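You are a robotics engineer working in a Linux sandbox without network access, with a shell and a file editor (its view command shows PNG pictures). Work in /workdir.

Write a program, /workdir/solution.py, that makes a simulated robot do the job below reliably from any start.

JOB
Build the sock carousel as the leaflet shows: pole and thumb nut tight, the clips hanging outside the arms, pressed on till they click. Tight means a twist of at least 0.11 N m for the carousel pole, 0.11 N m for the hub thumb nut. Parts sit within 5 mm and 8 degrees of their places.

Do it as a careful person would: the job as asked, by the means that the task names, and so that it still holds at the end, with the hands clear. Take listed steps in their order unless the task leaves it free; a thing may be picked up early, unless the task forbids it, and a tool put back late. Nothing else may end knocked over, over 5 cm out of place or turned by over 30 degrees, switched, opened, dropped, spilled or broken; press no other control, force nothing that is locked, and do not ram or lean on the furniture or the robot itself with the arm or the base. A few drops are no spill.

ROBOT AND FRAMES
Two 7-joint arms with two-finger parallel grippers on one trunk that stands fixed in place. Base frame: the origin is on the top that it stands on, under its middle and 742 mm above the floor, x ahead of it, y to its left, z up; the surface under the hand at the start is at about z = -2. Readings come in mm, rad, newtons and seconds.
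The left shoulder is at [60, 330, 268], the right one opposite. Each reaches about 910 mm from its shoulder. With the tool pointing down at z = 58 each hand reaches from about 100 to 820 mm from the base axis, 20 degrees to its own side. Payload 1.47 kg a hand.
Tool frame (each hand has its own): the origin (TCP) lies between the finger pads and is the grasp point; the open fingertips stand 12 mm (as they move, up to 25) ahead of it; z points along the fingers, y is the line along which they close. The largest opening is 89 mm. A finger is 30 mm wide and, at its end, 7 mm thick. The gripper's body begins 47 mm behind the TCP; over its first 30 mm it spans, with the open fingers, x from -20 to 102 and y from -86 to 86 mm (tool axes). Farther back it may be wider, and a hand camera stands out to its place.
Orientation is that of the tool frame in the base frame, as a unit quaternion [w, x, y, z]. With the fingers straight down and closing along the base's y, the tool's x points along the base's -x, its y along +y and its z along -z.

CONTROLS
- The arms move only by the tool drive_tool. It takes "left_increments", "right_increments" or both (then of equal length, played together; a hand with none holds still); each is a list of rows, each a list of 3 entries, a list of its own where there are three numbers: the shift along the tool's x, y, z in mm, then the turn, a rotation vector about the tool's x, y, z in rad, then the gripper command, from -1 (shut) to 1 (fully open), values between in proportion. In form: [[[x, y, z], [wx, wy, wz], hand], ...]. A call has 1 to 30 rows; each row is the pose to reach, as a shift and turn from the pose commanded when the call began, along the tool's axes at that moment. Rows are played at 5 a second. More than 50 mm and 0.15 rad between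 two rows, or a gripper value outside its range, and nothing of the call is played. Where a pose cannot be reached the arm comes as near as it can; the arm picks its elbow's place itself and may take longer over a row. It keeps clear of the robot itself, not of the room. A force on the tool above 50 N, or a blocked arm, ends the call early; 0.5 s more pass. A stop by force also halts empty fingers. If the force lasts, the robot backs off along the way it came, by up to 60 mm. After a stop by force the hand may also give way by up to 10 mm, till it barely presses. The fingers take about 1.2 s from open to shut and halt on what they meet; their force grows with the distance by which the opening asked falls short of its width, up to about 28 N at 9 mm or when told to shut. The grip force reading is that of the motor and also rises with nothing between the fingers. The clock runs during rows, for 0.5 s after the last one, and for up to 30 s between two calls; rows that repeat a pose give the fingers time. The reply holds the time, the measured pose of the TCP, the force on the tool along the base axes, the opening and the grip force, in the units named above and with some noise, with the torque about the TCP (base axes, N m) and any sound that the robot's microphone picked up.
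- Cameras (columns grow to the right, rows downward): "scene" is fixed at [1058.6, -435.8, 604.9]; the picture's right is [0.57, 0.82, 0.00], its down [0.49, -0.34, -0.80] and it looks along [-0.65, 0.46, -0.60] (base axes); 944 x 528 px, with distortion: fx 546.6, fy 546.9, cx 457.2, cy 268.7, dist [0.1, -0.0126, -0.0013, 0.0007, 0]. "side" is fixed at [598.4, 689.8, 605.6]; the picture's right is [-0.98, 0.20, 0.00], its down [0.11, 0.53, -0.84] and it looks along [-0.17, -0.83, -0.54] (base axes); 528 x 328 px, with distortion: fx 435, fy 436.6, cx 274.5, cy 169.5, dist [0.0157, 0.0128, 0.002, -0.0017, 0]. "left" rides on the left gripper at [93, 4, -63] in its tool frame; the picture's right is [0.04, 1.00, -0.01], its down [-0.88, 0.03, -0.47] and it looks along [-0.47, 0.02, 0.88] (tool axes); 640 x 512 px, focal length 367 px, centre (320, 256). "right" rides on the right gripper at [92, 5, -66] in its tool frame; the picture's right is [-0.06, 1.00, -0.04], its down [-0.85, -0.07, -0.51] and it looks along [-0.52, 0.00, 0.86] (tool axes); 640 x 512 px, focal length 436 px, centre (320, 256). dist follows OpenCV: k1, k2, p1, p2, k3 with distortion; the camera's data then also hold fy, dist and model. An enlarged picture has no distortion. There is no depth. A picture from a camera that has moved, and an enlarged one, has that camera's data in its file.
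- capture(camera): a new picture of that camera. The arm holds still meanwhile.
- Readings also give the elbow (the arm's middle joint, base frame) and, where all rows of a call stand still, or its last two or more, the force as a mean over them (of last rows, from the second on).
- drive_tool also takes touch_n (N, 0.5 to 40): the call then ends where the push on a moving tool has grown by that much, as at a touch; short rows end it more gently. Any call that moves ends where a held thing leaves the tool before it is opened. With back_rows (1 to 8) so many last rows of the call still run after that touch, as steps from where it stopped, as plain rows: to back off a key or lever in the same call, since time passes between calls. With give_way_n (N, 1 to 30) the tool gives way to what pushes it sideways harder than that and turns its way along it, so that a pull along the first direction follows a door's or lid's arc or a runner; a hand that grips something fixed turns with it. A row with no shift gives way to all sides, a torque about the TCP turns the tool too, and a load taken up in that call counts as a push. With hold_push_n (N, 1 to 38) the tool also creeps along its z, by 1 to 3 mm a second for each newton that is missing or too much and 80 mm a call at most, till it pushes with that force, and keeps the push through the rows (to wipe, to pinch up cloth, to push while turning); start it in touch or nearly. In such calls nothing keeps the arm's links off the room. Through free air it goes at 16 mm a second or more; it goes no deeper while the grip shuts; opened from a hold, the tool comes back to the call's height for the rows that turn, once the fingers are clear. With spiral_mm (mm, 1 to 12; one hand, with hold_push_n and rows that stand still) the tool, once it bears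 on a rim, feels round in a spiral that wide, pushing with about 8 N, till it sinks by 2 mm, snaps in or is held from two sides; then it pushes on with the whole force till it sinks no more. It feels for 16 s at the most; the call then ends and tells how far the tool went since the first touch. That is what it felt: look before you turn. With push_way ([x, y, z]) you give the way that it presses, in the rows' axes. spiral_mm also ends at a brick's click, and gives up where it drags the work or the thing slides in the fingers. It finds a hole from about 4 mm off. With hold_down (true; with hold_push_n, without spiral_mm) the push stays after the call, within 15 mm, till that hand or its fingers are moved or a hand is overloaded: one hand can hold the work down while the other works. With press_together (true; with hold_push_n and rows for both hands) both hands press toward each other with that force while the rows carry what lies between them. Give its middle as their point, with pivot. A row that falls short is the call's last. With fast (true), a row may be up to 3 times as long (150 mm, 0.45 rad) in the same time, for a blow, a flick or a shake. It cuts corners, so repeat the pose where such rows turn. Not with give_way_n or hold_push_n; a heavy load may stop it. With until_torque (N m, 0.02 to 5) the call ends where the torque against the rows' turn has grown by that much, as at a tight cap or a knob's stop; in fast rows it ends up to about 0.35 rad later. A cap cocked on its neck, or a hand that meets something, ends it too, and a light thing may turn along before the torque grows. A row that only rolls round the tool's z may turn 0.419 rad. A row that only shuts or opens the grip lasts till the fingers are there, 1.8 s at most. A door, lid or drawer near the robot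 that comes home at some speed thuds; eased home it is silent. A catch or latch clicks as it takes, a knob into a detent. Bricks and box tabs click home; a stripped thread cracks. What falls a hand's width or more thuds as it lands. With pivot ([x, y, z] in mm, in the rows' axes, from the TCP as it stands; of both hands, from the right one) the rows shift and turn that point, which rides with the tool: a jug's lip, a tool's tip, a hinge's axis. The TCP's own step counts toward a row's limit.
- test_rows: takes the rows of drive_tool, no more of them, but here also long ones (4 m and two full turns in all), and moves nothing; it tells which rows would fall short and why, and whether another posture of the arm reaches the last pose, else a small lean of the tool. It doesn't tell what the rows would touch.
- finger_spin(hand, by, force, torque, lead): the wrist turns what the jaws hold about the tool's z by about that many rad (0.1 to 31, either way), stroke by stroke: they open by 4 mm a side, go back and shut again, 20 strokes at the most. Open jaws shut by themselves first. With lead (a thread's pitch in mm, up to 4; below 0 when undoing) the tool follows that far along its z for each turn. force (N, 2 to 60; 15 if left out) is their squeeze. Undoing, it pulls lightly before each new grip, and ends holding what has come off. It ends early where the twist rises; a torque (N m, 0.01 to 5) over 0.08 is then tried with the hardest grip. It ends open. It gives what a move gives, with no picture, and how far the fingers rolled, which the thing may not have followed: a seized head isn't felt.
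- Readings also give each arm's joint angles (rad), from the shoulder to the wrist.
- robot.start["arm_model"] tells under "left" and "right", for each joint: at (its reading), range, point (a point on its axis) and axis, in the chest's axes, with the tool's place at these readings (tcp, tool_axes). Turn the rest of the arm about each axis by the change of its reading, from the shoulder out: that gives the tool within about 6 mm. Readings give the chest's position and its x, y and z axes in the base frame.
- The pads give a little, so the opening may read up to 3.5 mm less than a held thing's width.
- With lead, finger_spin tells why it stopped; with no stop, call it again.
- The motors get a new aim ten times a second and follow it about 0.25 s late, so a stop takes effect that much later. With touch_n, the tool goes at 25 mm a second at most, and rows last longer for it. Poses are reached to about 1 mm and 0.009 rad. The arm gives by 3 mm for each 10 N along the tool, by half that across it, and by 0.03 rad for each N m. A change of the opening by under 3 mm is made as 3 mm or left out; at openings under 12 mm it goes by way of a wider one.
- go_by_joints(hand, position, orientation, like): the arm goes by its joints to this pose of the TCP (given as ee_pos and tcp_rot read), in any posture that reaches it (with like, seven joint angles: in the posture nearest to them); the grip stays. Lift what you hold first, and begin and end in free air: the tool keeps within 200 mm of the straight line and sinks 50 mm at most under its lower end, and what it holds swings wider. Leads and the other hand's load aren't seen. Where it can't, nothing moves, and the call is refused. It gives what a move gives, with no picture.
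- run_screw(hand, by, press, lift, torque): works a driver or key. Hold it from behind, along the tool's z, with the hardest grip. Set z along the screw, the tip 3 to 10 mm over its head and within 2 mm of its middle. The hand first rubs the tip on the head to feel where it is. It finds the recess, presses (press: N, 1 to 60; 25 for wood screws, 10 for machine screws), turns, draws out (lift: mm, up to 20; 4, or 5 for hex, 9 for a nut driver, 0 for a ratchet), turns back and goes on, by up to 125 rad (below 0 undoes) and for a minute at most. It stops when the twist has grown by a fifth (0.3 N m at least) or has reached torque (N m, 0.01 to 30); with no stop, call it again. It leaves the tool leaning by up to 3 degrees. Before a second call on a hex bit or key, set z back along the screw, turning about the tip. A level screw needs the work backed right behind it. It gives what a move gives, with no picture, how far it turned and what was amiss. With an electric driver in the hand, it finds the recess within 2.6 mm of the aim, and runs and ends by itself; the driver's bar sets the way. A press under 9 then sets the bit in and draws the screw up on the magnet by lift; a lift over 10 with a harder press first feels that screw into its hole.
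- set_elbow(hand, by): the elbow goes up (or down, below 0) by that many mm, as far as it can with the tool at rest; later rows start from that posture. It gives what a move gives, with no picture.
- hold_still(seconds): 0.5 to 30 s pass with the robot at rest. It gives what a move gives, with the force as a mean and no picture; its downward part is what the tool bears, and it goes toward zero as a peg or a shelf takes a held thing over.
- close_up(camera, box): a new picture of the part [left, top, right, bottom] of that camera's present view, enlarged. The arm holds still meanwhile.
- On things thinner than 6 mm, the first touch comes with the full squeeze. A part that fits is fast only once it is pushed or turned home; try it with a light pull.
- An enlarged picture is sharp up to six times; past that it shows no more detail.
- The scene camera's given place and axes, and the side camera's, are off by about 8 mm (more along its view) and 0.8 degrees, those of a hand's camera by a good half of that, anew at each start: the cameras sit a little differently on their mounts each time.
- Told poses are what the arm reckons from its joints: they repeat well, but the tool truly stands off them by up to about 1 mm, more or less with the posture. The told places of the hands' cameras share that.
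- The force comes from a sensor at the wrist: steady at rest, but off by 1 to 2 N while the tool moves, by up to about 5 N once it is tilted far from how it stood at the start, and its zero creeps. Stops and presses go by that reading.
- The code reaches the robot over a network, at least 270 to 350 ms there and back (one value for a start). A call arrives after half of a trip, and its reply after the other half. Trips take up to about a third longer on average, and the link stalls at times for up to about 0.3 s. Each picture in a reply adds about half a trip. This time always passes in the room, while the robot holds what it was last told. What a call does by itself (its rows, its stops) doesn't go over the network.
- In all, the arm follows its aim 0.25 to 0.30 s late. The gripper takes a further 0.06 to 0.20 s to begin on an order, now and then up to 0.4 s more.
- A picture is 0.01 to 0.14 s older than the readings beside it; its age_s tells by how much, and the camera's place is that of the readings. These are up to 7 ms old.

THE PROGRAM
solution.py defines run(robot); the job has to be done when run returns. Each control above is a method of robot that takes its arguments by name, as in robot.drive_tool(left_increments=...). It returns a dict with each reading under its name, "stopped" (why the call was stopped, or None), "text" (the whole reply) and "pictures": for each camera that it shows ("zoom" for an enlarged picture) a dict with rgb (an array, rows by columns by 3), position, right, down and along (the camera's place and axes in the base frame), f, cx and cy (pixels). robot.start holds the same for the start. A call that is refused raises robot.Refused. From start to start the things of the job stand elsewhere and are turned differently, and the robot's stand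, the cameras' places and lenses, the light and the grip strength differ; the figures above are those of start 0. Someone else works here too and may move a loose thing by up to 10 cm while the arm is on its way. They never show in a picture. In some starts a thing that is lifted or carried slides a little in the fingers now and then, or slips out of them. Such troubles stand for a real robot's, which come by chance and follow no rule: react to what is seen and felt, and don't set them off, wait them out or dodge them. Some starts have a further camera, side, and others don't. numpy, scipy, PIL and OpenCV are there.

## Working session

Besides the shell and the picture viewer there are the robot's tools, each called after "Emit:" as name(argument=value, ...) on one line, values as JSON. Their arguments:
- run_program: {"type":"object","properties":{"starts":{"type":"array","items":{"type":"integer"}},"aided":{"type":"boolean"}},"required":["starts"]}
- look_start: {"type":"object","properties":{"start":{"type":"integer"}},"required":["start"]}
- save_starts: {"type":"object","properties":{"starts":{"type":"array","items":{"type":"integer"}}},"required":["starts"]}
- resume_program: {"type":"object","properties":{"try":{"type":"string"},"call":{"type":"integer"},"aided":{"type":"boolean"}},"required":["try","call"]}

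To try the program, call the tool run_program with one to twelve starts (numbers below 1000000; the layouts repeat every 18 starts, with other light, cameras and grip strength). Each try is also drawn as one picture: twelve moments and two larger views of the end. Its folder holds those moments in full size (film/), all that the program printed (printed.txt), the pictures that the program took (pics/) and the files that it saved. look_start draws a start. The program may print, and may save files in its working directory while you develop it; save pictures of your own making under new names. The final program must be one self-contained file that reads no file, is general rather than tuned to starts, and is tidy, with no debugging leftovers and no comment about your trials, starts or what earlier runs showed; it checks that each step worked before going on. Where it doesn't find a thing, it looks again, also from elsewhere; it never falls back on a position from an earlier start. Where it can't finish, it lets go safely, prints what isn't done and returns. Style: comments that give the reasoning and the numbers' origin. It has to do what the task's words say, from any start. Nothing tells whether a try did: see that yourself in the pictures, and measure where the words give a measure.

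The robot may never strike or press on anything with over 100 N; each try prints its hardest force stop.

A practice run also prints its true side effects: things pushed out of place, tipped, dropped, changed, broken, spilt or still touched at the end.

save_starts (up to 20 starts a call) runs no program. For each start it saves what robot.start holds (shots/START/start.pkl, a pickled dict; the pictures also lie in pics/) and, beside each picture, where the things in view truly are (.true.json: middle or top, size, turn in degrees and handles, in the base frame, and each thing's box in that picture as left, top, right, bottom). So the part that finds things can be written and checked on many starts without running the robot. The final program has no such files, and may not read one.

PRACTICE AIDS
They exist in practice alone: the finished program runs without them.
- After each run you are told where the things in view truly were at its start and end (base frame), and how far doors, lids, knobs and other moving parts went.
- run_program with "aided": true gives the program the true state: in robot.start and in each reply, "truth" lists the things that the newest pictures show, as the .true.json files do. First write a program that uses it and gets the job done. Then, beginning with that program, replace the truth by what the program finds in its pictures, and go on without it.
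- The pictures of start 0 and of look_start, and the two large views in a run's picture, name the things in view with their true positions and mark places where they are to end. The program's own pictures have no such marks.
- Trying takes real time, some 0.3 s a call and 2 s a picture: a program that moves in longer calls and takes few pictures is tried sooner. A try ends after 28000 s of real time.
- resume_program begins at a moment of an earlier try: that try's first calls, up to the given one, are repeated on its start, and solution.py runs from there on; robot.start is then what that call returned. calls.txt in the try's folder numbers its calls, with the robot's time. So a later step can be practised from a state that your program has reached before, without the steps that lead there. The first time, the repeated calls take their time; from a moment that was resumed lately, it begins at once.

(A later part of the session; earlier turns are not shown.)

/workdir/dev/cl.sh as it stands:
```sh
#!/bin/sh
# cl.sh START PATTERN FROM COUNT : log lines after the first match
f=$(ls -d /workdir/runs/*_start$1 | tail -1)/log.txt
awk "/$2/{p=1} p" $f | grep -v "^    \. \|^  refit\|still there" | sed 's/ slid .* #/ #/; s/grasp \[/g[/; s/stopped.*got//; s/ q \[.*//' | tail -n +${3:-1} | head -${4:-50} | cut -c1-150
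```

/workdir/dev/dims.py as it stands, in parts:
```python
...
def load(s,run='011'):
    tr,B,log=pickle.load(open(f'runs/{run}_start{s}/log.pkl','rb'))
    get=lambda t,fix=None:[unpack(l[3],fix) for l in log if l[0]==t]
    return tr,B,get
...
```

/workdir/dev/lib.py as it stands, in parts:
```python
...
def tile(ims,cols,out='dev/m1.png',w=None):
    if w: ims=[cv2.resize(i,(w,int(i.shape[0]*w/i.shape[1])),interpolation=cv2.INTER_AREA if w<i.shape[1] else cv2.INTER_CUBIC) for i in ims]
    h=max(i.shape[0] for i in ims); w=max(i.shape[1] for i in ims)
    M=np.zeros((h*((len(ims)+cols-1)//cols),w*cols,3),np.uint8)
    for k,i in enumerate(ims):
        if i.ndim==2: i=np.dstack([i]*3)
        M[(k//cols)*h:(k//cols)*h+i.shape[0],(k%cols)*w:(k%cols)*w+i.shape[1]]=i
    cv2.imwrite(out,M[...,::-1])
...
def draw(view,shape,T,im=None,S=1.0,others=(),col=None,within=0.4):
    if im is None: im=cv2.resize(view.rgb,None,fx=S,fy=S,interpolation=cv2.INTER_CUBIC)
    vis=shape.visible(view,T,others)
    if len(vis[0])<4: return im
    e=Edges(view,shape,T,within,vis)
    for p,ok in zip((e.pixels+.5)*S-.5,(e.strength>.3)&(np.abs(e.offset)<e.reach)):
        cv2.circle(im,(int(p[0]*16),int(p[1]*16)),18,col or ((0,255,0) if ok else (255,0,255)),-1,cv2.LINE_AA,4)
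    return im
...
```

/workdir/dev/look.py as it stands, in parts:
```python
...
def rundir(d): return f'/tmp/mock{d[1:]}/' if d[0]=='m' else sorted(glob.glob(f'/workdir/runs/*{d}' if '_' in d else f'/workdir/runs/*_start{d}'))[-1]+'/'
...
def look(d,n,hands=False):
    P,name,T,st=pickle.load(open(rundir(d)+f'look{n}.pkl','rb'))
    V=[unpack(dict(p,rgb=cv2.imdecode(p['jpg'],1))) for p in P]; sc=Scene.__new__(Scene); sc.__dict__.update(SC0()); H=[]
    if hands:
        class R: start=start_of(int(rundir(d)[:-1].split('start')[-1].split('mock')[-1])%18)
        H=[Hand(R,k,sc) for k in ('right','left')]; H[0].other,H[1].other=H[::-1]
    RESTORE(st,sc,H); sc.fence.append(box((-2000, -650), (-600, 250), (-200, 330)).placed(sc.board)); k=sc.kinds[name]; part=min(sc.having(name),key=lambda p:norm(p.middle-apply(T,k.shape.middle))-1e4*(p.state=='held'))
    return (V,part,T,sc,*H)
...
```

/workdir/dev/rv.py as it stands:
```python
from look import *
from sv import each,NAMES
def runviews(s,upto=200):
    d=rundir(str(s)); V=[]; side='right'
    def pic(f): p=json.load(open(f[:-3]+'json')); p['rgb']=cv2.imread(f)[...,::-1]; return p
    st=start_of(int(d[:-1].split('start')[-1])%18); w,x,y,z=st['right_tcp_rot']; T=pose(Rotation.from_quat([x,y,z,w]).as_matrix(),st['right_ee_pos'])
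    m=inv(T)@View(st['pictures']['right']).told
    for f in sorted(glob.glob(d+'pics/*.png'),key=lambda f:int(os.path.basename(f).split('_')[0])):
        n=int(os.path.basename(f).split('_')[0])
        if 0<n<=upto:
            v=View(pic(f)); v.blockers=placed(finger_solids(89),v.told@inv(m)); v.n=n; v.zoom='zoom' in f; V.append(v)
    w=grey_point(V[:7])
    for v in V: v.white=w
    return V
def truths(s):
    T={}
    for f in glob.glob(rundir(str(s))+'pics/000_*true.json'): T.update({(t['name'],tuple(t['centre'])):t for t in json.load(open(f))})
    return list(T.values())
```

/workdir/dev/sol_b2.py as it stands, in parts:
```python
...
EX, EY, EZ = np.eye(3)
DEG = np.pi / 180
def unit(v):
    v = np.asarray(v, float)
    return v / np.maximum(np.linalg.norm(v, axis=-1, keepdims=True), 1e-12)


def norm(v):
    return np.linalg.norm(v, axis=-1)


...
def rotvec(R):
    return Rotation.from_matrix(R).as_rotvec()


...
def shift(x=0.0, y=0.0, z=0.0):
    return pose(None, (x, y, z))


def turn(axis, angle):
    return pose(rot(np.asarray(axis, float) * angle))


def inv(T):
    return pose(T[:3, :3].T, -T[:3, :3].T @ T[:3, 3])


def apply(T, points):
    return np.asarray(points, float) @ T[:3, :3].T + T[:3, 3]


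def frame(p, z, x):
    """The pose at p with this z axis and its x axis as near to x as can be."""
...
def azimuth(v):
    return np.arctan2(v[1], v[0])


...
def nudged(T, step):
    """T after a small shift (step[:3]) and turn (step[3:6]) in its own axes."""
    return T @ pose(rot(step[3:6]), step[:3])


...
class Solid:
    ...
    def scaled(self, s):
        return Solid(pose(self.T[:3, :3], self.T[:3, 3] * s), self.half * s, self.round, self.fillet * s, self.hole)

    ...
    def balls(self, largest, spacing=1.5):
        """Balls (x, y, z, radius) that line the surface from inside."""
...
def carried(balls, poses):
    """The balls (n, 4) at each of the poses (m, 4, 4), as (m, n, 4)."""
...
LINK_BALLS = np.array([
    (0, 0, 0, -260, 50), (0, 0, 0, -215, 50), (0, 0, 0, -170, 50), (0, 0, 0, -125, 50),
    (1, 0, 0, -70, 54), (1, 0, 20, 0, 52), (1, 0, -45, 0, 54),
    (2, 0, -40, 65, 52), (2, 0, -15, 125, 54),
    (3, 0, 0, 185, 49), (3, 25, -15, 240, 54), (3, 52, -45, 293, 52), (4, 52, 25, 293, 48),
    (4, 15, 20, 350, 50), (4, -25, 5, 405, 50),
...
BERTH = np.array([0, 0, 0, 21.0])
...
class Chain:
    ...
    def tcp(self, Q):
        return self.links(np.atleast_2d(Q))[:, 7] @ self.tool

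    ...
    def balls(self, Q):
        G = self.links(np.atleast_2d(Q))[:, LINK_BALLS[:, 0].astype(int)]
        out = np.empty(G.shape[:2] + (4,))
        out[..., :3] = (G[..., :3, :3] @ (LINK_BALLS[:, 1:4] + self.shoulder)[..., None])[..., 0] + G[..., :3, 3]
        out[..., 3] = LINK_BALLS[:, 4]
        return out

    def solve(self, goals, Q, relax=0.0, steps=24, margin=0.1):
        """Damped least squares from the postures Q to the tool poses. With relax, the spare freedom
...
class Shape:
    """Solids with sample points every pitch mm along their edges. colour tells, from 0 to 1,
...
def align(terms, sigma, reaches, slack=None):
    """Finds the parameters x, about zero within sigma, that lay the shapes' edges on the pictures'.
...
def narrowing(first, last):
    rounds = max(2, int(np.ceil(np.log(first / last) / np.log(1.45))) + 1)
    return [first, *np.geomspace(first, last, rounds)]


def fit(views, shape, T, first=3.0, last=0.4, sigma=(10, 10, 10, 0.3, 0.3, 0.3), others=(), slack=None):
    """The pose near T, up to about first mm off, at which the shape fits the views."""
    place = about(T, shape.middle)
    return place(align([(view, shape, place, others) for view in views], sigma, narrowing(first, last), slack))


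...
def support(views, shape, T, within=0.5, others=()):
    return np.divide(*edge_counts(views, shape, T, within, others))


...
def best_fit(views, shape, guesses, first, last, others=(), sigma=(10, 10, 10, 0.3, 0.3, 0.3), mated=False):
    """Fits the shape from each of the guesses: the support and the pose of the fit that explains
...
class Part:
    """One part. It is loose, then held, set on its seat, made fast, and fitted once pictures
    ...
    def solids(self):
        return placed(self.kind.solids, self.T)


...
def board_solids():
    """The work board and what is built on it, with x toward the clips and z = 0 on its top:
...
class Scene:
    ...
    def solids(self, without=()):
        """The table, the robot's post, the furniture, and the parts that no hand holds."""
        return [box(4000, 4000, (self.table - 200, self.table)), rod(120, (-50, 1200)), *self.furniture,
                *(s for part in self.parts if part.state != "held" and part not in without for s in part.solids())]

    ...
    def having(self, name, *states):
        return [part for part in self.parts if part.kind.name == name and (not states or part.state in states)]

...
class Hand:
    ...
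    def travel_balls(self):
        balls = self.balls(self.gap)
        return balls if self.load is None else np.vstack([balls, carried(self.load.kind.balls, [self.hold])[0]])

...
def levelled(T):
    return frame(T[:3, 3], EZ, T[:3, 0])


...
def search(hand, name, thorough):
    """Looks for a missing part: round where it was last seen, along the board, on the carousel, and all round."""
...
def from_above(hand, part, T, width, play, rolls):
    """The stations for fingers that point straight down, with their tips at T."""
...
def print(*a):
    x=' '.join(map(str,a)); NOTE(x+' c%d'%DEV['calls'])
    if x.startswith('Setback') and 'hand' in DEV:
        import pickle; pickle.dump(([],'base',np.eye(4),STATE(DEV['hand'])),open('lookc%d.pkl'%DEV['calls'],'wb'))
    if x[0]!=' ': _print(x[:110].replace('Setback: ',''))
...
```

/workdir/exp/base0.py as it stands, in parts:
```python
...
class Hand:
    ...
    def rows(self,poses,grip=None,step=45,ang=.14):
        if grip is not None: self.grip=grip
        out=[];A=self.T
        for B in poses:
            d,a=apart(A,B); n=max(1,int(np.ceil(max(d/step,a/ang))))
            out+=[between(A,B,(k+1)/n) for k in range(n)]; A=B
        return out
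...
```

```bash
cd /workdir && cat > dev/t2.py <<'E'
from look import *
import re,collections
V,part,T,sc,R,L=look('77','c494',True); R.load=L.load=None; R.gap=89; L.gap=20
D=pickle.load(open('/workdir/runs/030_start77/probe.pkl','rb')) if 0 else None
E
mv runs/029_start77 runs/029_probe; mv runs/030_start77 runs/030_probe; cat >> dev/t2.py <<'E'
D=pickle.load(open('/workdir/runs/030_probe/probe.pkl','rb')); j=LINK_BALLS[:,0]; rows=[]
print(collections.Counter((d[0],(re.findall(r'\(row \d+: ([^;]*);',d[5])+['ok'])[0]) for d in D))
for name,q,qo,T,d,text in D:
    h=L if name=='left' else R; h.gap=20; h.other.q=qo
    m=re.search(r'\(row (\d+): ([^;]*);',text)
    if not m or 'meet' not in m[2]: continue
    k=int(m[1]); (q2,),(ok,)=h.chain.solve(shift(*d*(k-.5)/30)@T,[q])
    arm=h.chain.balls(q2)[0]; tool=carried(h.travel_balls(),h.chain.tcp(q2))[0]
    if name=='left': A=np.vstack([arm[j>=2],tool]); ia=list(np.flatnonzero(j>=2))+[-1]*len(tool); B=R.chain.balls(qo)[0]+BERTH
    else: A=np.vstack([arm[j>=6],tool]); ia=list(np.flatnonzero(j>=6))+[-1]*len(tool); B=arm[j<=3]+BERTH
    G=norm(A[:,None,:3]-B[None,:,:3])-A[:,None,3]-B[None,:,3]; a,b=np.unravel_index(G.argmin(),G.shape)
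    Tt=h.chain.tcp(q2)[0]
    rows.append((name,round(G.min()),ia[a],b,apply(inv(Tt),A[a,:3]).round(),(Tt[:3,:3].T@unit(B[b,:3]-A[a,:3])).round(1),m[2][-12:],k))
for r in sorted(rows,key=lambda r:(r[0],-r[1])): 
    if r[1]>8: print(*r)
for n in ('left','right'): print(n,np.percentile([r[1] for r in rows if r[0]==n],[0,10,25,50,75,90,100]),len([r for r in rows if r[0]==n]))
E
./py dev/t2.py
```

```text
Counter({('right', "the arm would meet the robot's body"): 142, ('left', 'the arm would meet the other arm'): 140, ('right', 'ok'): 31, ('left', "the arm would meet the robot's body"): 30, ('left', 'ok'): 7, ('right', 'joint 2, 4 at its end (1 is at the shoulder)'): 7, ('left', 'the arm is stretched'): 3})
left 47 -1 4 [ -0.  53. -84.] [ 0.1  1.  -0.1] he other arm 13
left 45 -1 4 [ -0.  53. -84.] [-0.  1.  0.] he other arm 13
left 45 -1 4 [ -0.  53. -84.] [-0.  1. -0.] he other arm 13
left 45 -1 4 [ -0.  53. -84.] [0.1 1.  0. ] he other arm 13
left 44 -1 4 [ -0.  53. -84.] [-0.  1.  0.] he other arm 13
left 42 -1 5 [ -15.   28. -114.] [-0.9  0.4 -0.2] he other arm 6
left 42 -1 5 [ -15.   28. -114.] [-0.9  0.5 -0.2] he other arm 6
left 41 -1 5 [  15.  -28. -114.] [ 0.6 -0.7 -0.3] he other arm 2
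left 41 -1 5 [  15.  -28. -114.] [ 0.7 -0.7 -0.3] he other arm 2
left 41 -1 5 [  15.  -28. -114.] [ 0.6 -0.7 -0.3] he other arm 2
left 41 -1 5 [  15.  -28. -114.] [ 0.6 -0.7 -0.3] he other arm 2
left 41 -1 5 [  15.  -28. -114.] [ 0.6 -0.7 -0.3] he other arm 2
left 41 22 5 [  -0.   -0. -162.] [ 0.6  0.8 -0.1] he other arm 12
left 40 -1 5 [ 94.   4. -72.] [ 0.2 -1.   0.2] he other arm 13
left 40 -1 5 [  15.   28. -114.] [ 0.6  0.7 -0.4] he other arm 12
left 39 -1 5 [ -15.   28. -114.] [-0.7  0.7 -0.3] he other arm 12
left 39 -1 5 [ -15.   28. -114.] [-0.8  0.5 -0.3] he other arm 8
left 39 -1 5 [  15.   28. -114.] [ 0.6  0.7 -0.3] he other arm 12
left 38 -1 5 [  15.   28. -114.] [ 0.5  0.9 -0.1] he other arm 4
left 38 -1 5 [ -0. -53. -43.] [ 0.7 -0.7  0. ] he other arm 15
left 38 -1 5 [ -15.   28. -114.] [-0.8  0.5 -0.3] he other arm 8
left 37 -1 5 [  15.   28. -114.] [ 0.6  0.8 -0.1] he other arm 4
left 37 22 5 [  -0.   -0. -162.] [ 0.1 -1.  -0.1] he other arm 13
left 37 -1 4 [ -0.  53. -43.] [0.8 0.6 0.2] he other arm 9
left 37 -1 5 [  15.   28. -114.] [ 0.6  0.7 -0.3] he other arm 12
left 37 -1 5 [  15.   28. -114.] [ 0.6  0.7 -0.3] he other arm 12
left 36 -1 4 [ -0. -53. -70.] [ 0.3 -0.9 -0. ] he other arm 2
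left 36 -1 4 [ -0. -53. -70.] [ 0.3 -1.  -0. ] he other arm 2
left 36 -1 5 [  15.   28. -114.] [ 0.5  0.8 -0.1] he other arm 4
left 36 -1 5 [  15.   28. -114.] [ 0.5  0.8 -0. ] he other arm 4
left 36 -1 5 [  15.   28. -114.] [ 0.5  0.9 -0. ] he other arm 4
left 36 -1 4 [ -0.  53. -43.] [0.7 0.6 0.2] he other arm 9
left 36 -1 4 [ -0.  53. -43.] [0.7 0.6 0.3] he other arm 9
left 35 -1 4 [ -0. -53. -70.] [ 0.3 -1.  -0. ] he other arm 2
left 35 -1 4 [ -0. -53. -70.] [ 0.3 -1.  -0. ] he other arm 2
left 35 -1 5 [  15.  -28. -114.] [ 0.2 -1.  -0.2] he other arm 2
left 35 -1 5 [ 10. -34. -64.] [ 0.7 -0.7  0.1] he other arm 15
left 35 22 5 [  -0.   -0. -162.] [ 0.1 -1.  -0. ] he other arm 14
left 35 22 5 [  -0.   -0. -162.] [ 0.1 -1.  -0. ] he other arm 14
left 34 -1 4 [ -0. -53. -43.] [ 0.7 -0.6  0.3] he other arm 15
left 33 -1 5 [ -0.  53. -57.] [-0.3  0.9 -0. ] he other arm 22
left 33 -1 5 [ 94.   4. -72.] [ 0.  1. -0.] he other arm 21
left 32 -1 5 [ 94.   4. -72.] [ 0.5 -0.9 -0.1] he other arm 15
left 32 -1 5 [-15. -28. -96.] [-0.8 -0.6  0.1] he other arm 23
left 31 -1 5 [ -0.  53. -84.] [-0.1  1.   0. ] he other arm 20
left 31 -1 4 [ -0.  53. -43.] [0.1 1.  0. ] he other arm 22
left 31 -1 5 [ -0.  53. -70.] [-0.1  1.   0. ] he other arm 20
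left 30 -1 4 [ -0.  53. -43.] [-0.7  0.7  0.3] he other arm 18
left 30 -1 5 [ 94.   4. -72.] [ 0.1  1.  -0.1] he other arm 11
left 29 -1 4 [ -0. -53. -43.] [ 0.6 -0.7  0.4] he other arm 16
left 29 -1 5 [ -0.  53. -84.] [-0.1  1.  -0. ] he other arm 21
left 29 21 5 [   0.    0. -217.] [ 0.1 -1.   0.2] he other arm 15
left 29 -1 4 [ 93.   4. -70.] [0.2 1.  0.2] he other arm 8
left 29 -1 4 [ 93.   4. -70.] [0.3 1.  0.1] he other arm 7
left 28 -1 5 [ -43.    4. -107.] [-0.9  0.3 -0.4] he other arm 6
left 28 22 5 [  -0.   -0. -162.] [-0.9  0.3  0. ] he other arm 7
left 28 -1 5 [-15. -28. -96.] [-0.7 -0.7  0.2] he other arm 22
left 28 -1 4 [ 94.   4. -72.] [0.3 1.  0.1] he other arm 7
left 27 -1 5 [ -43.    4. -107.] [-0.9  0.2 -0.4] he other arm 6
left 27 21 5 [   0.    0. -217.] [ 0.2 -1.   0.2] he other arm 16
left 27 -1 4 [ 94.   4. -72.] [0.4 0.9 0.1] he other arm 6
left 26 -1 4 [ -0.  53. -43.] [0.7 0.7 0.1] he other arm 22
left 26 -1 2 [ 8. 14. 17.] [0.6 0.7 0.4] he other arm 12
left 26 -1 5 [-15. -28. -96.] [-0.6 -0.8  0.2] he other arm 22
left 26 -1 5 [-10. -34. -64.] [-0.7 -0.7 -0. ] he other arm 22
left 26 -1 4 [ 94.   4. -72.] [0.4 0.9 0.1] he other arm 6
left 25 22 5 [  -0.   -0. -162.] [-1.   0.3 -0. ] he other arm 7
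left 24 22 5 [  -0.   -0. -162.] [-1.   0.2  0. ] he other arm 7
left 24 -1 5 [ -15.   28. -114.] [-0.6  0.8 -0.1] he other arm 7
left 23 -1 5 [ -15.   28. -114.] [-0.7  0.7 -0.1] he other arm 12
left 22 -1 4 [-10.  34. -63.] [-0.8  0.6  0.1] he other arm 14
left 22 -1 5 [ -15.   28. -114.] [-0.8  0.5 -0.1] he other arm 12
left 20 -1 5 [ -15.   28. -114.] [-0.7  0.7 -0. ] he other arm 13
left 20 -1 5 [ -15.   28. -114.] [-0.7  0.7 -0.1] he other arm 13
left 20 -1 5 [ -15.   28. -114.] [-0.7  0.6 -0.2] he other arm 8
left 19 -1 5 [ -15.   28. -114.] [-0.8  0.6 -0.2] he other arm 8
left 19 -1 5 [ -15.   28. -114.] [-0.9  0.5 -0. ] he other arm 13
left 18 22 5 [  -0.   -0. -162.] [-0.9 -0.5  0.1] he other arm 18
left 18 -1 5 [ -43.   -4. -107.] [-1.  -0.2  0. ] he other arm 27
left 18 -1 3 [ -8. -14.  17.] [-0.9 -0.4  0.3] he other arm 20
left 17 -1 4 [  15.   28. -114.] [ 0.5  0.9 -0.1] he other arm 19
left 17 -1 5 [-43.  -4. -93.] [-1.  -0.3  0.1] he other arm 27
left 16 -1 3 [ -0.  53. -43.] [0.6 0.7 0.2] he other arm 24
left 16 -1 4 [ 93.   4. -70.] [0.1 1.  0.1] he other arm 25
left 14 -1 2 [  8. -14.  17.] [ 0.9 -0.4  0.2] he other arm 22
left 14 -1 2 [ -8. -14.  17.] [-1.   0.   0.2] he other arm 20
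left 13 22 5 [  -0.   -0. -162.] [-0.9 -0.5 -0.1] he other arm 19
left 11 -1 2 [-8. 14. 17.] [-0.6  0.7  0.2] robot's body 21
left 11 -1 4 [ 93.   4. -70.] [0.2 1.  0.2] he other arm 25
left 10 -1 5 [  15.   28. -114.] [ 0.   1.  -0.2] he other arm 8
left 10 -1 4 [ -0.  53. -84.] [0. 1. 0.] he other arm 7
left 9 -1 2 [-8. 14. 17.] [-0.8  0.5  0.3] robot's body 18
left 9 -1 4 [ -0. -53. -84.] [ 0.4 -0.9 -0.1] he other arm 12
left 9 -1 2 [ -0. -53. -43.] [-0.6 -0.6  0.6] robot's body 29
right 15 19 5 [   1.  -72. -247.] [ 0.1 -0.6  0.8] robot's body 16
right 12 -1 4 [ -0. -53. -84.] [-0.2 -1.   0.1] robot's body 20
right 10 -1 2 [-8. 14. 17.] [-0.6  0.8  0.1] robot's body 13
right 9 -1 3 [ -0.  53. -43.] [0.8 0.6 0.1] robot's body 28
left [-16.  -5.   0.  14.  32.  39.  47.] 170
right [-36.  -18.9 -14.   -8.   -2.    4.   15. ] 142
```

```bash
cd /workdir && sed -n '120,200p' runs/028_start85/log.txt | grep -v "refit" | cut -c1-140
```

```text
  watcher [-0.1 -0.2 -0.0] 0.88 #16 c220 E[ 0.2 -0.6 -0.3] 0/0
== done hub t 467 real 1176
inspect arm 3 0.58 moved 6.28 0.09 [190.4 -238.5 23.9] up -0.94 #17 c227 E[-2.6 -0.5  6.9] 160/20 yaw143
seize arm left cost 2.61 grasp [45.1 0.0 -18.6] [-0.5 0.0 0.9] [-0.9 0.0 -0.5] w 11.6 tool z [-0.2 0.0 -1.0]
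  shut [-0.9 0.7 -0.0] gap 11.6 [-0.1 0.6 -0.1]
inspect arm 3 0.48 moved 0.84 0.02 [500.7 16.0 380.0] up -0.39 #18 c243 E[0.7 6.  3. ] 113/67 yaw143
Setback: the arm is not where it was. c243
  turn 0.00 6.14
  watcher [-0.3 0.4 0.2] 0.89 #19 c251 E[ 0.2 -0.2  0.5] 0/0
inspect arm 3 0.51 moved 1.10 0.02 [500.2 16.1 380.4] up -0.39 #20 c259 E[0.2 6.1 3.4] 113/67 yaw143
seize arm right cost 2.44 grasp [8.9 0.0 30.9] [0.3 0.0 -1.0] [-1.0 0.0 -0.3] w 11.6 tool z [-0.0 1.0 0.1]
  still there 0.47 83 [0.0 -0.4 -0.2]
  shut [0.6 -0.7 0.2] gap 11.6 [0.5 -0.5 -0.1]
  hold arm 1 0 0.39 46 [-0.2 -0.2 -0.1] 0.05 slid 0.46 37 [-0.6 -0.2 0.2] 0.80
  held 0.39 [-0.2 -0.2 -0.1] 0.05 #21 c271 E[-0.4  6.4  3.2] 113/67 yaw143
put arm 0.30 tool z [0.2 -0.2 -1.0] q [0.2 -0.1 -0.0 2.2 -0.2 0.9 -2.1]
  turn 0.00 6.14
  hold arm 2 1 0.48 61 [-0.3 -0.1 0.1] 0.15 slid 0.50 59 [-0.6 -0.1 -0.1] 0.15
  held 0.49 [-0.3 -0.2 0.1] 0.23 #22 c276 E[-0.5 -1.  -7.8] 0/179 yaw143
  turn 0.00 5.26
  hold arm 2 1 0.62 38 [-0.1 0.2 -0.3] 0.08 slid 0.61 40 [-0.2 0.2 -0.4] 0.21
  held 0.59 [-0.1 0.2 -0.4] 0.17 #23 c279 E[-0.4 -1.  -7.3] 0/179 yaw143
    . 16.3 [0.0 0.0 0.0] [0.0 0.0]
    . 14.1 [-0.4 -0.3 0.4] [-0.2 0.1]
    . 10.6 [0.0 -0.3 0.3] [-0.1 0.3]
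    . 7.58 [0.2 -0.3 0.1] [0.2 0.5]
    . 6.68 [0.2 -0.5 1.8] [0.1 0.3]
    . 6.58 [-1.0 -0.6 6.6] [0.4 0.5]
    . 6.58 [-0.3 -0.7 9.2] [0.4 0.5]
  try (0 0) H 7.08 of 15.4 [-0.3 -0.7 9.2] at [-0.0 -0.6]
    . 0.08 [-0.3 -0.7 9.2] [0.0 0.0]
    . -0.02 [-3.4 -0.5 13.9] [0.5 0.3]
  on arm H 6.98 [-3.4 -0.5 13.9] 
    . 19.3 [0.0 0.0 0.0] [0.0 0.0]
    . 15.6 [-0.2 0.0 0.0] [-0.3 -0.1]
    . 12.5 [0.0 0.2 0.3] [0.0 -0.2]
    . 9.17 [0.2 -0.2 -0.2] [0.1 0.0]
    . 6.47 [-0.1 0.1 0.1] [0.4 -0.1]
    . 4.37 [-0.4 -0.1 -0.4] [0.4 -0.1]
    . 0.87 [0.3 0.2 0.0] [0.2 -0.1]
    . -2.13 [0.1 0.1 0.3] [0.4 -0.1]
  pressed arm H -10.1 [0.1 0.1 0.3] 
Setback: the fingers missed the arm. c304
  turn 2.00 4.92
  seat arm set 0.14 H 14.9 aside 0.90 angle 1.10 #24 c310 E[-5.280e+01 -1.000e-01  2.197e+02] 2/90 yaw144
Setback: the arm is not on its seat. c310
  turn 0.00 6.14
  watcher [-0.1 0.0 -0.0] 0.87 #25 c317 E[-0.1 -0.3  0.5] 0/0
found arm 0.72 [613.9 -285.5 11.2] 0.03
inspect arm 3 0.76 moved 0.37 0.00 [178.4 -140.2 11.1] up 0.00 #26 c421 E[ 0.4 -0.2  0.1] 90/90 yaw144
seize arm right cost 3.08 grasp [43.4 24.6 4.8] [-0.3 -1.0 0.0] [1.0 -0.3 0.0] w 9.65 tool z [0.1 -0.3 -1.0]
  still there 0.83 78 [-0.7 0.3 0.1]
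  shut [-0.0 0.1 -0.3] gap 9.70 [0.5 -0.7 -0.3]
  hold arm 1 0 0.64 20 [-0.0 0.0 -0.1] 0.03 slid 0.74 14 [0.9 0.0 -1.1] 0.51
  held 0.64 [-0.0 0.0 -0.1] 0.03 #27 c429 E[-0.9 -0.  -0.3] 90/90 yaw144
put arm 0.25 tool z [-0.2 1.0 -0.0] q [-0.5 0.5 0.0 2.0 1.0 2.0 2.1]
  turn -2.00 4.92
  hold arm 2 1 0.71 39 [0.5 0.3 0.0] 0.47 slid 0.72 38 [0.6 0.3 0.0] 0.57
  held 0.73 [0.4 0.5 -0.0] 0.52 #28 c433 E[ 0.3 -0.3 -0.3] 0/0 yaw144
  turn -2.00 4.92
  hold arm 2 1 0.75 34 [-0.0 0.1 0.3] 0.13 slid 0.75 33 [-0.0 0.1 0.4] 0.13
  held 0.76 [-0.1 0.1 0.3] 0.20 #29 c436 E[-0.2 -1.   0.3] 1/0 yaw144
    . 17.3 [0.0 0.0 0.0] [0.0 0.0]
    . 13.7 [0.2 0.0 0.3] [-0.2 0.1]
    . 11.5 [-0.6 -0.1 2.9] [-0.3 -0.1]
    . 9.61 [-1.1 -0.3 4.7] [-0.4 0.0]
    . 7.31 [-1.3 -0.4 6.8] [-0.6 -0.1]
    . 6.71 [-0.6 0.1 7.6] [-0.9 -0.1]
    . 5.51 [-1.1 -0.3 8.3] [-0.9 0.0]
    . 4.91 [-0.5 0.6 9.0] [-0.9 -0.5]
```

```bash
cd /workdir && cat > dev/t3.py <<'E'
from look import *
for n in (17,18,20):
    V,p,T,sc=look('85',n); k=p.kind; others=sc.solids([p]); m=np.array((45.5,0,5))*sc.scale
    F=[frame(m,EZ,EX)@turn(EZ,a)@inv(frame(m,up,EX)) for up in (EZ,EY,-EY,-EZ) for a in (0,np.pi)]
    print(n,[round(best_fit(V,k.shape,[T@f],2.5,.4,others)[0],2) for f in F])
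E
./py dev/t3.py; ./py dev/look.py 85:17; dev/cl.sh 78 alone 1 14; grep -B14 -A12 "does not come tight" runs/028_start82/log.txt | grep -v "^    \. \|refit" | cut -c1-170;  grep -B3 -A8 "no way to take" runs/028_start86/log.txt | grep -v "^    \. \|refit" | cut -c1-170
```

```text
17 [np.float64(0.58), np.float64(0.6), np.float64(0.32), np.float64(0.3), np.float64(0.36), np.float64(0.32), np.float64(0.35), np.float64(0.84)]
18 [np.float64(0.48), np.float64(0.58), np.float64(0.32), np.float64(0.33), np.float64(0.4), np.float64(0.38), np.float64(0.44), np.float64(0.75)]
20 [np.float64(0.51), np.float64(0.56), np.float64(0.28), np.float64(0.3), np.float64(0.37), np.float64(0.37), np.float64(0.46), np.float64(0.71)]
alone 8 (0.94 0.94 0.97 0.94 0.97 0.96 0.97 0.97)
cal 8 0.93 [3.0 0.6 -5.8] pole 211.6
base 0.55 [507.6 -335.1 4.3]
Setback: the board is not as it should be. c61
alone 8 (0.94 0.93 0.94 0.97 0.97 0.97 0.97 0.97)
cal 8 0.88 [2.3 0.6 -5.9] pole 211.5
base 0.75 [507.2 -336.2 5.1]
Setback: the board is not as it should be. c121
alone 8 (0.93 0.93 0.94 0.94 0.97 0.97 0.97 0.97)
cal 8 0.91 [2.6 0.3 -5.0] pole 210.8
base 0.86 [507.4 -335.6 4.1]
found cover 0.92 [396.1 -231.2 9.6] 1.00
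found nut 0.94 [682.2 -299.9 10.2] 1.00
found pole 0.67 [726.3 -241.3 19.7] -0.00
    twist -0.02 -0.02 -0.03 -0.02 -0.01 -0.03 -0.01 -0.01 -0.02 -0.01 -0.02 -0.02 -0.02 -0.02 -0.03 -0.01 -0.02 -0.01 [-0.4 0.8 0.2]
  spin the jaws are shut, and hold nothing 0.00 [-18.5 30.3 43.7] 1.03
    twist 0.00 -0.01 0.00 -0.01 0.00 -0.01 -0.01 -0.01 -0.01 0.00 -0.01 -0.01 -0.01 -0.01 -0.01 0.00 -0.01 -0.01 [0.0 -0.3 0.2]
  spin the jaws are shut, and hold nothing 0.00 [-18.4 30.7 38.7] -0.29
    twist 0.00 0.00 0.00 0.01 0.00 0.00 0.00 0.00 0.00 0.00 0.00 0.00 0.01 0.01 0.00 0.01 0.00 0.00 [0.2 0.0 0.2]
Setback: the nut does not come tight. c887
  turn 2.00 4.92
  seat nut set 0.86 H 0.79 aside 0.51 angle 0.52 #77 c895 E[-0.3 -0.5 -0.4] 1/0 yaw147
  turn 0.00 6.14
  seat nut set 0.85 H 0.63 aside 0.33 angle 1.03 #78 c901 E[-0.4 -0.7 -0.6] 1/0 yaw147
  spin the twist at the wrist rose to the torque asked for 0.02 [0.6 0.5 -0.3] -0.43
    twist 0.10 0.12 0.16 0.19 0.21 0.21 [0.5 0.7 9.1]
  watcher [-0.3 0.1 -0.6] 0.56 #61 c724 E[-0.   0.4 -1.1] 1/0 yaw-86
== done cover t 1286 real 3121
inspect nut 3 0.81 moved 2.03 0.11 [863.9 -382.7 -2.7] up 1.00 #62 c731 E[-1.1  0.3  0.3] 1/0 yaw-86
Setback: there is no way to take the nut. c731
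  turn 0.00 6.14
  watcher [-0.3 0.1 0.1] 0.57 #63 c738 E[-0.   0.4 -1. ] 1/0 yaw-86
inspect nut 3 0.84 moved 0.08 0.08 [863.8 -382.9 -2.8] up 1.00 #64 c745 E[-1.2  0.1  0.2] 1/0 yaw-86
seize nut right cost 2.31 grasp [0.0 0.0 33.4] [-0.4 0.0 -0.9] [-0.9 0.0 0.4] w 29.1 tool z [0.4 0.1 -0.9]
  still there 0.81 85 [0.4 -0.0 0.3]
  shut [-0.5 0.0 0.6] gap 28.8 [0.5 0.6 1.9]
```

View /workdir/dev/m1.png

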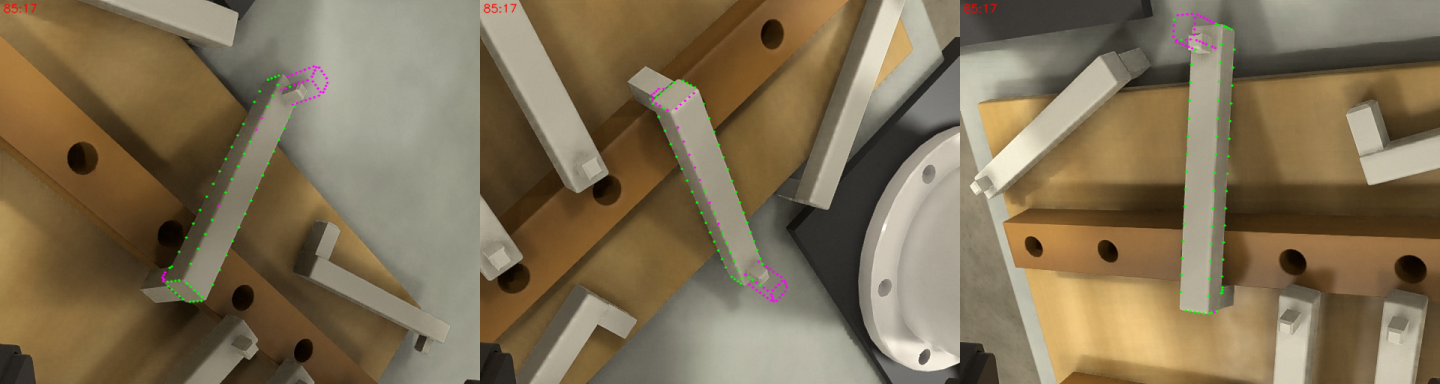

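```bash
cd /workdir && awk '/on nut/{p=1} p' runs/028_start82/log.txt | grep -v "refit" | head -24 | cut -c1-170; awk '$1>=720 && $1<=800' runs/028_start82/calls.txt | grep -n -A7 finger_spin | head -40 | awk '{printf "%s %s %s | ",$1,$2,$4}'; echo; grep -h "twist [0-9-]" runs/028_start{72,76,77,78,79,80}/log.txt | cut -c1-130
```

```text
  on nut H 8.71 [-0.4 0.4 4.5] 
  turn 0.00 6.14
  seat nut set 0.89 H 8.46 aside 0.29 angle 0.75 #76 c742 E[ 0.  -0.4 -0.6] 1/0 yaw146
  spin None 16.0 [0.2 0.3 -2.8] 2.57
  spin None 16.0 [0.2 0.7 -5.3] 2.76
  spin the twist at the wrist rose to the torque asked for 9.16 [0.1 0.0 -7.5] 2.21
  STOP drive_tool stopped in row 12 (right hand): the arm was blocked (upper arm on something outside); the commanded pose is now the measured one [ 440. -230.  264.] [ 0
    . 3.00 [-0.6 -0.3 0.1] [0.0 0.0]
    . 3.00 [0.0 -0.5 3.0] [-0.3 -0.1]
    . 3.00 [-1.6 2.2 7.5] [0.0 -0.5]
    . 3.00 [-0.4 1.8 8.4] [-0.2 -0.5]
  STOP drive_tool stopped in row 1 (right hand): the arm was blocked (upper arm on something outside); the commanded pose is now the measured one [ 439. -230.  263.] [ 1.
  STOP drive_tool stopped in row 1 (right hand): the arm was blocked (upper arm on something outside); the commanded pose is now the measured one [ 439. -229.  263.] [ 1.
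  STOP drive_tool stopped in row 1 (right hand): the arm was blocked (upper arm on something outside); the commanded pose is now the measured one [ 438. -229.  263.] [ 1.
  STOP drive_tool stopped in row 1 (right hand): the arm was blocked (upper arm on something outside); the commanded pose is now the measured one [ 438. -228.  264.] [ 2.
  STOP drive_tool stopped in row 1 (right hand): the arm was blocked (upper arm on something outside); the commanded pose is now the measured one [ 438. -228.  264.] [ 1.
  STOP drive_tool stopped in row 1 (right hand): the arm was blocked (upper arm on something outside); the commanded pose is now the measured one [ 437. -228.  264.] [ 2.
  STOP drive_tool stopped in row 1 (right hand): the arm was blocked (upper arm on something outside); the commanded pose is now the measured one [ 436. -227.  264.] [ 1.
  STOP drive_tool stopped in row 1 (right hand): the arm was blocked (upper arm on something outside); the commanded pose is now the measured one [ 436. -227.  264.] [ 1.
  STOP drive_tool stopped in row 1 (right hand): the arm was blocked (upper arm on something outside); the commanded pose is now the measured one [ 436. -226.  264.] [ 1.
  STOP drive_tool stopped in row 1 (right hand): the arm was blocked (upper arm on something outside); the commanded pose is now the measured one [ 435. -226.  265.] [ 1.
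  STOP drive_tool stopped in row 1 (right hand): the arm was blocked (upper arm on something outside); the commanded pose is now the measured one [ 434. -226.  265.] [ 1.
  STOP drive_tool stopped in row 1 (right hand): the arm was blocked (upper arm on something outside); the commanded pose is now the measured one [ 434. -225.  265.] [ 1.
  STOP drive_tool stopped in row 1 (right hand): the arm was blocked (upper arm on something outside); the commanded pose is now the measured one [ 433. -225.  265.] [ 1.
28:747 1429.1 finger_spin | 29-748 1430.4 drive_tool | 30:749 1493.9 finger_spin | 31-750 1495.2 drive_tool | 32:751 1543.9 finger_spin | 33-752 1545.3 drive_tool | 34-753 1548.6 drive_tool | 35-754 1550.2 drive_tool | 36-755 1551.8 drive_tool | 37-756 1553.0 drive_tool | 38-757 1554.1 drive_tool | 39-758 1555.2 drive_tool | --   | 60:779 1603.9 finger_spin | 61-780 1605.6 drive_tool | 62-781 1608.2 drive_tool | 63-782 1609.7 drive_tool | 64-783 1611.5 drive_tool | 65-784 1612.6 drive_tool | 66-785 1613.7 drive_tool | 67-786 1614.9 drive_tool | 
    twist 0.14 0.15 0.18 0.18 0.19 [-0.9 -1.0 7.9]
    twist 0.10 0.14 0.15 0.19 0.21 0.22 [0.8 -0.4 8.0]
    twist 0.11 0.19 0.12 0.20 0.24 [-0.1 -0.7 6.5]
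    twist 0.11 0.14 0.13 0.14 0.18 0.18 0.16 0.15 0.11 0.15 0.17 0.20 0.21 0.18 0.15 0.18 0.21 0.14 [0.0 0.4 4.6]
    twist 0.09 0.10 0.13 0.14 0.16 0.18 0.16 0.09 0.17 0.21 0.26 0.27 [-2.0 -0.1 6.3]
    twist 0.22 0.24 0.22 0.16 0.17 [0.1 0.6 7.5]
    twist 0.12 0.14 0.18 0.18 0.09 0.09 0.16 0.19 0.13 0.13 0.15 0.15 0.20 0.14 0.17 0.14 0.17 0.18 [-0.3 0.3 4.6]
    twist 0.10 0.11 0.15 0.13 0.15 0.15 0.20 0.20 0.22 [1.3 -0.7 5.6]
    twist 0.16 0.20 0.24 0.25 0.29 [1.1 0.1 5.1]
    twist 0.13 0.13 0.18 0.16 0.20 0.15 0.14 0.13 0.17 0.19 0.18 0.09 0.16 0.20 0.14 0.15 0.14 0.15 [0.1 -0.2 5.0]
    twist 0.10 0.13 0.14 0.18 0.19 0.15 0.07 0.20 0.22 [-0.2 -0.5 7.6]
    twist 0.18 0.20 0.22 0.24 0.27 [-0.5 0.2 6.4]
    twist 0.11 0.15 0.18 0.19 0.18 0.19 0.17 0.13 0.12 0.20 0.20 0.16 0.15 0.17 0.22 0.19 0.16 0.15 [-0.7 -0.1 5.2]
    twist 0.12 0.15 0.18 0.18 0.21 0.22 0.24 [-1.0 -0.4 8.4]
    twist 0.20 0.27 0.29 0.23 0.18 [-0.9 -0.1 8.1]
    twist 0.15 0.17 0.17 0.21 0.16 0.08 0.17 0.18 0.18 0.18 [-0.8 -0.7 6.4]
    twist 0.07 0.10 0.10 0.11 0.15 0.15 0.17 0.19 0.21 0.25 [-0.2 -0.7 7.5]
```

```bash
cd /workdir && grep -c "blocked" runs/02[4-8]*/log.txt | grep -v ":0"; cat > dev/t4.py <<'E'
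from look import *
V,part,T,sc,R,L=look('82','c887',True); j=LINK_BALLS[:,0]
print(R.q.round(2),R.T[:3,3].round()); print(R.chain.balls(R.q)[0][7:14].round()); print('board',sc.board[:3,3].round(),azimuth(sc.board[:,0])/DEG,'leaflet',sc.leaflet[:3,3].round(),azimuth(sc.leaflet[:,0])/DEG)
V,part,T,sc,R,L=look('82',76,True); hand=R
scale, seat = hand.scene.scale, levelled(part.parent.T @ part.seat)
width, tips = np.multiply((30, 6), scale)
found = from_above(hand, part, shift(z=(part.T - seat)[2, 3] + tips) @ seat, width, 24, range(0, 360, 30))
forward = np.sign(hand.chain.axis[6] @ hand.chain.tool[:3, 2])
station = min(found, key=lambda s: s.cost + abs(s.q[6] * forward + 0.8)); print(station.q.round(2),R.chain.lo,R.chain.hi);print(R.chain.balls(station.q)[0][7:14].round())
E
./py dev/t4.py; ls runs/028_start82/film; grep -h "  spin" runs/028_start{72,76,77}/log.txt | cut -c1-100 | awk '{print $2,$(NF-4),$NF}' | tr '\n' ';'
```

```text
runs/027_start54/log.txt:5
runs/027_start71/log.txt:1
runs/028_start82/log.txt:32
[-1.79 -1.35  0.7   1.73  1.07  2.35 -0.26] [ 422. -200.  392.]
[[  35. -259.  282.   52.]
 [  72. -208.  296.   54.]
 [  99. -154.  309.   49.]
 [ 113. -108.  349.   54.]
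 [ 117.  -65.  400.   52.]
 [ 172.  -67.  356.   48.]
 [ 210.  -59.  412.   50.]]
board [ 440. -231.    4.] 54.865721096579236 leaflet [293. -38.  -3.] 53.44187468086445
[-0.09 -0.3   0.31  2.21  0.1   1.22 -0.65] [-3.05 -2.02 -3.05 -0.05 -3.05 -1.66 -3.05] [3.05 2.06 3.05 3.16 3.05 3.11 3.05]
[[  37. -368.  330.   52.]
 [  22. -342.  388.   54.]
 [   6. -325.  445.   49.]
 [  16. -333.  506.   54.]
 [  32. -354.  567.   52.]
 [  18. -286.  561.   48.]
 [  84. -276.  576.   50.]]
00_0s.png
01_57s.png
02_101s.png
03_205s.png
04_389s.png
05_534s.png
06_822s.png
07_1072s.png
08_1323s.png
09_1713s.png
10_2006s.png
11_2351s.png
None 16.0 2.48;the 8.73 0.96;None 16.0 2.48;None 15.9 2.67;the 11.3 0.58;the 0.00 -0.94;None 16.0 -0.41;the 6.56 -1.04;None 16.0 2.45;None 15.9 2.63;the 1.78 1.97;the 0.00 -0.96;None 16.0 2.38;the 5.58 0.95;None 16.0 2.66;None 15.7 2.66;the 2.72 2.03;the 0.00 -0.76;
```

```bash
cd /workdir && cat > dev/t5.py <<'E'
from rv import *
V0,part,T,sc,R,L=look('78',1,True)
_,_,_,sc0,R0,L0=(None,)*6
st=pickle.load(open(rundir('78')+'lookc61.pkl','rb'))[3]; print('fail board',st['sc']['board'][:3,3].round(1),azimuth(st['sc']['board'][:,0])/DEG,'final',sc.board[:3,3].round(1),azimuth(sc.board[:,0])/DEG)
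V=[v for v in runviews(78,66) if not v.zoom]; print([v.n for v in V], V[0].white)
for v in V: v.T=v.told@st['hands']['right']['fix']
board=Shape([s.scaled(sc.scale) for s in board_solids()], 4)
print(support(V,board,sc.board,.7),support(V,board,st['sc']['board'],.7)); B=sc.having('base')[0]
print([round(float(support([v],board,sc.board,.7)),2) for v in V]); print(support(V,B.kind.shape,B.T))
T=fit(V,board,sc.board,3,.7); print(support(V,board,T,.7),(inv(sc.board)@T).round(3))
tile([draw(v,board,sc.board) for v in V[13:19]],3,w=480)
E
./py dev/t5.py
```

```text
fail board [ 507.8 -334.7    4.3] -2.3928360130730812 final [ 507.5 -335.7    4.1] -2.33030604683465
[4, 7, 9, 12, 14, 17, 19, 22, 24, 27, 29, 32, 35, 37, 40, 42, 45, 47, 50, 52, 55, 57] [1.08 1.02 0.91]
0.3219541218767641 0.33631058248719276
[0.23, 0.34, 0.4, 0.5, 0.16, 0.4, 0.39, 0.35, 0.3, 0.39, 0.25, 0.15, 0.22, 0.35, 0.24, 0.32, 0.3, 0.19, 0.36, 0.43, 0.26, 0.18]
0.538018211937115
0.3424313636456974 [[ 1.    0.   -0.   -0.26]
 [-0.    1.   -0.    0.32]
 [ 0.    0.    1.   -0.43]
 [ 0.    0.    0.    1.  ]]
```

View /workdir/dev/m1.png

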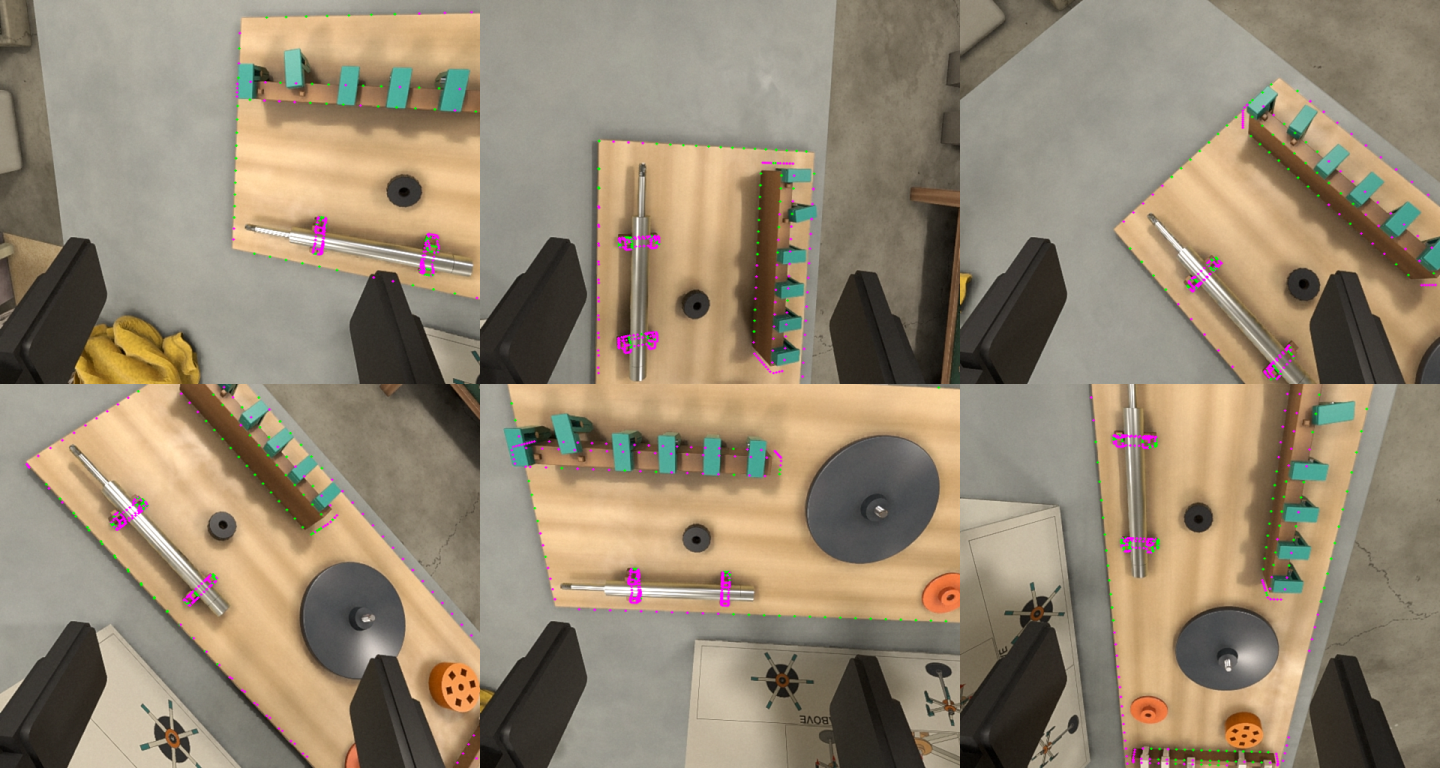

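```bash
cd /workdir && grep -h "^base" runs/02[78]*/log.txt | awk '{printf "%s ",$2}'; echo; cat > dev/t5.py <<'E'
from rv import *
for s,n in (('78','c61'),('85',1),('80',1),('72',1)):
    V0,part,T,sc,R,L=look(s,1,True)
    st=pickle.load(open(rundir(s)+'look%s.pkl'%n,'rb'))[3]; hub=Part(sc.kinds['hub'],st['parts'][0][1])
    V=[v for v in runviews(s,78) if v.rgb.shape[1]<900 or v.zoom]; V=[v for v in V if norm(v.eye-hub.middle)<800][:30]
    for v in V: v.T=v.told@st['hands']['right']['fix']
    board=Shape([s.scaled(sc.scale) for s in board_solids()], 4); B=sc.having('base')[0]
    things=[[board,st['sc']['board']],[B.kind.shape,B.T],[hub.kind.shape,hub.T]]
    W=[v for v in V if not v.zoom]
    def rep(): print(s,len(V),len(W),[round(float(support(W,sh,T,.7)),2) for sh,T in things],round(support([v for v in V if v.zoom],*things[2],.3),2),round(support(W,*things[0],1.5),2))
    rep()
    x=align([(v,sh,lambda x,v=v,T=T,k=k: v.T@inv(nudged(v.T,x[:6]))@shift(*x[6+3*k:9+3*k])@T,()) for k,(sh,T) in enumerate(things) for v in (V if k==2 else W)],[1,1,1,.005,.005,.01]+[2]*9,narrowing(2,.4))
    for v in V: v.T=nudged(v.T,x[:6])
    for k,t in enumerate(things): t[1]=shift(*x[6+3*k:9+3*k])@t[1]
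    print(x[:3].round(2),(x[3:6]/DEG).round(2),x[6:].round(1)); rep()
    if n!=1: print('vs third', (inv(R.fix)@inv(V[0].told)@V[0].T)[:3,3].round(2),(rotvec((inv(R.fix)@inv(V[0].told)@V[0].T)[:3,:3])/DEG).round(2))
E
./py dev/t5.py
```

```text
0.91 0.81 0.55 0.65 0.60 0.65 0.59 0.76 0.78 0.89 0.93 0.87 0.71 0.70 0.66 0.91 0.91 0.89 0.72 0.80 0.89 0.93 0.84 0.55 0.75 0.86 0.87 0.88 0.90 0.93 0.90 0.90 0.91 0.91 
78 30 22 [0.34, 0.54, 0.46] 0.92 0.42
[-1.17  0.03  0.76] [-0.    0.33 -0.34] [-0.5 -1.2 -0.4  0.1 -0.6  0.1  0.1 -0.   0.3]
78 30 22 [0.53, 0.91, 0.85] 0.71 0.59
vs third [-0.79  0.35  0.01] [0.07 0.18 0.16]
85 30 22 [0.58, 0.9, 0.85] 0.96 0.62
[ 0.25 -0.28  0.01] [-0.07 -0.04 -0.03] [-0.1  0.1 -0.7 -0.   0.1  0.3  0.  -0.   0.1]
85 30 22 [0.59, 0.9, 0.87] 0.94 0.63
80 30 22 [0.51, 0.88, 0.58] 0.85 0.56
[-0.17 -0.81 -0.34] [-0.22  0.04  0.15] [-0.5  0.3  0.  -0.5  0.3  0.9  0.1  0.1  0.2]
80 30 22 [0.54, 0.91, 0.87] 0.8 0.59
72 30 22 [0.55, 0.88, 0.82] 0.9 0.61
[-0.37 -0.06 -0.13] [-0.02  0.08  0.04] [ 0.2 -0.2 -0.8  0.1 -0.1 -0.1 -0.  -0.   0.1]
72 30 22 [0.58, 0.88, 0.86] 0.89 0.61
```

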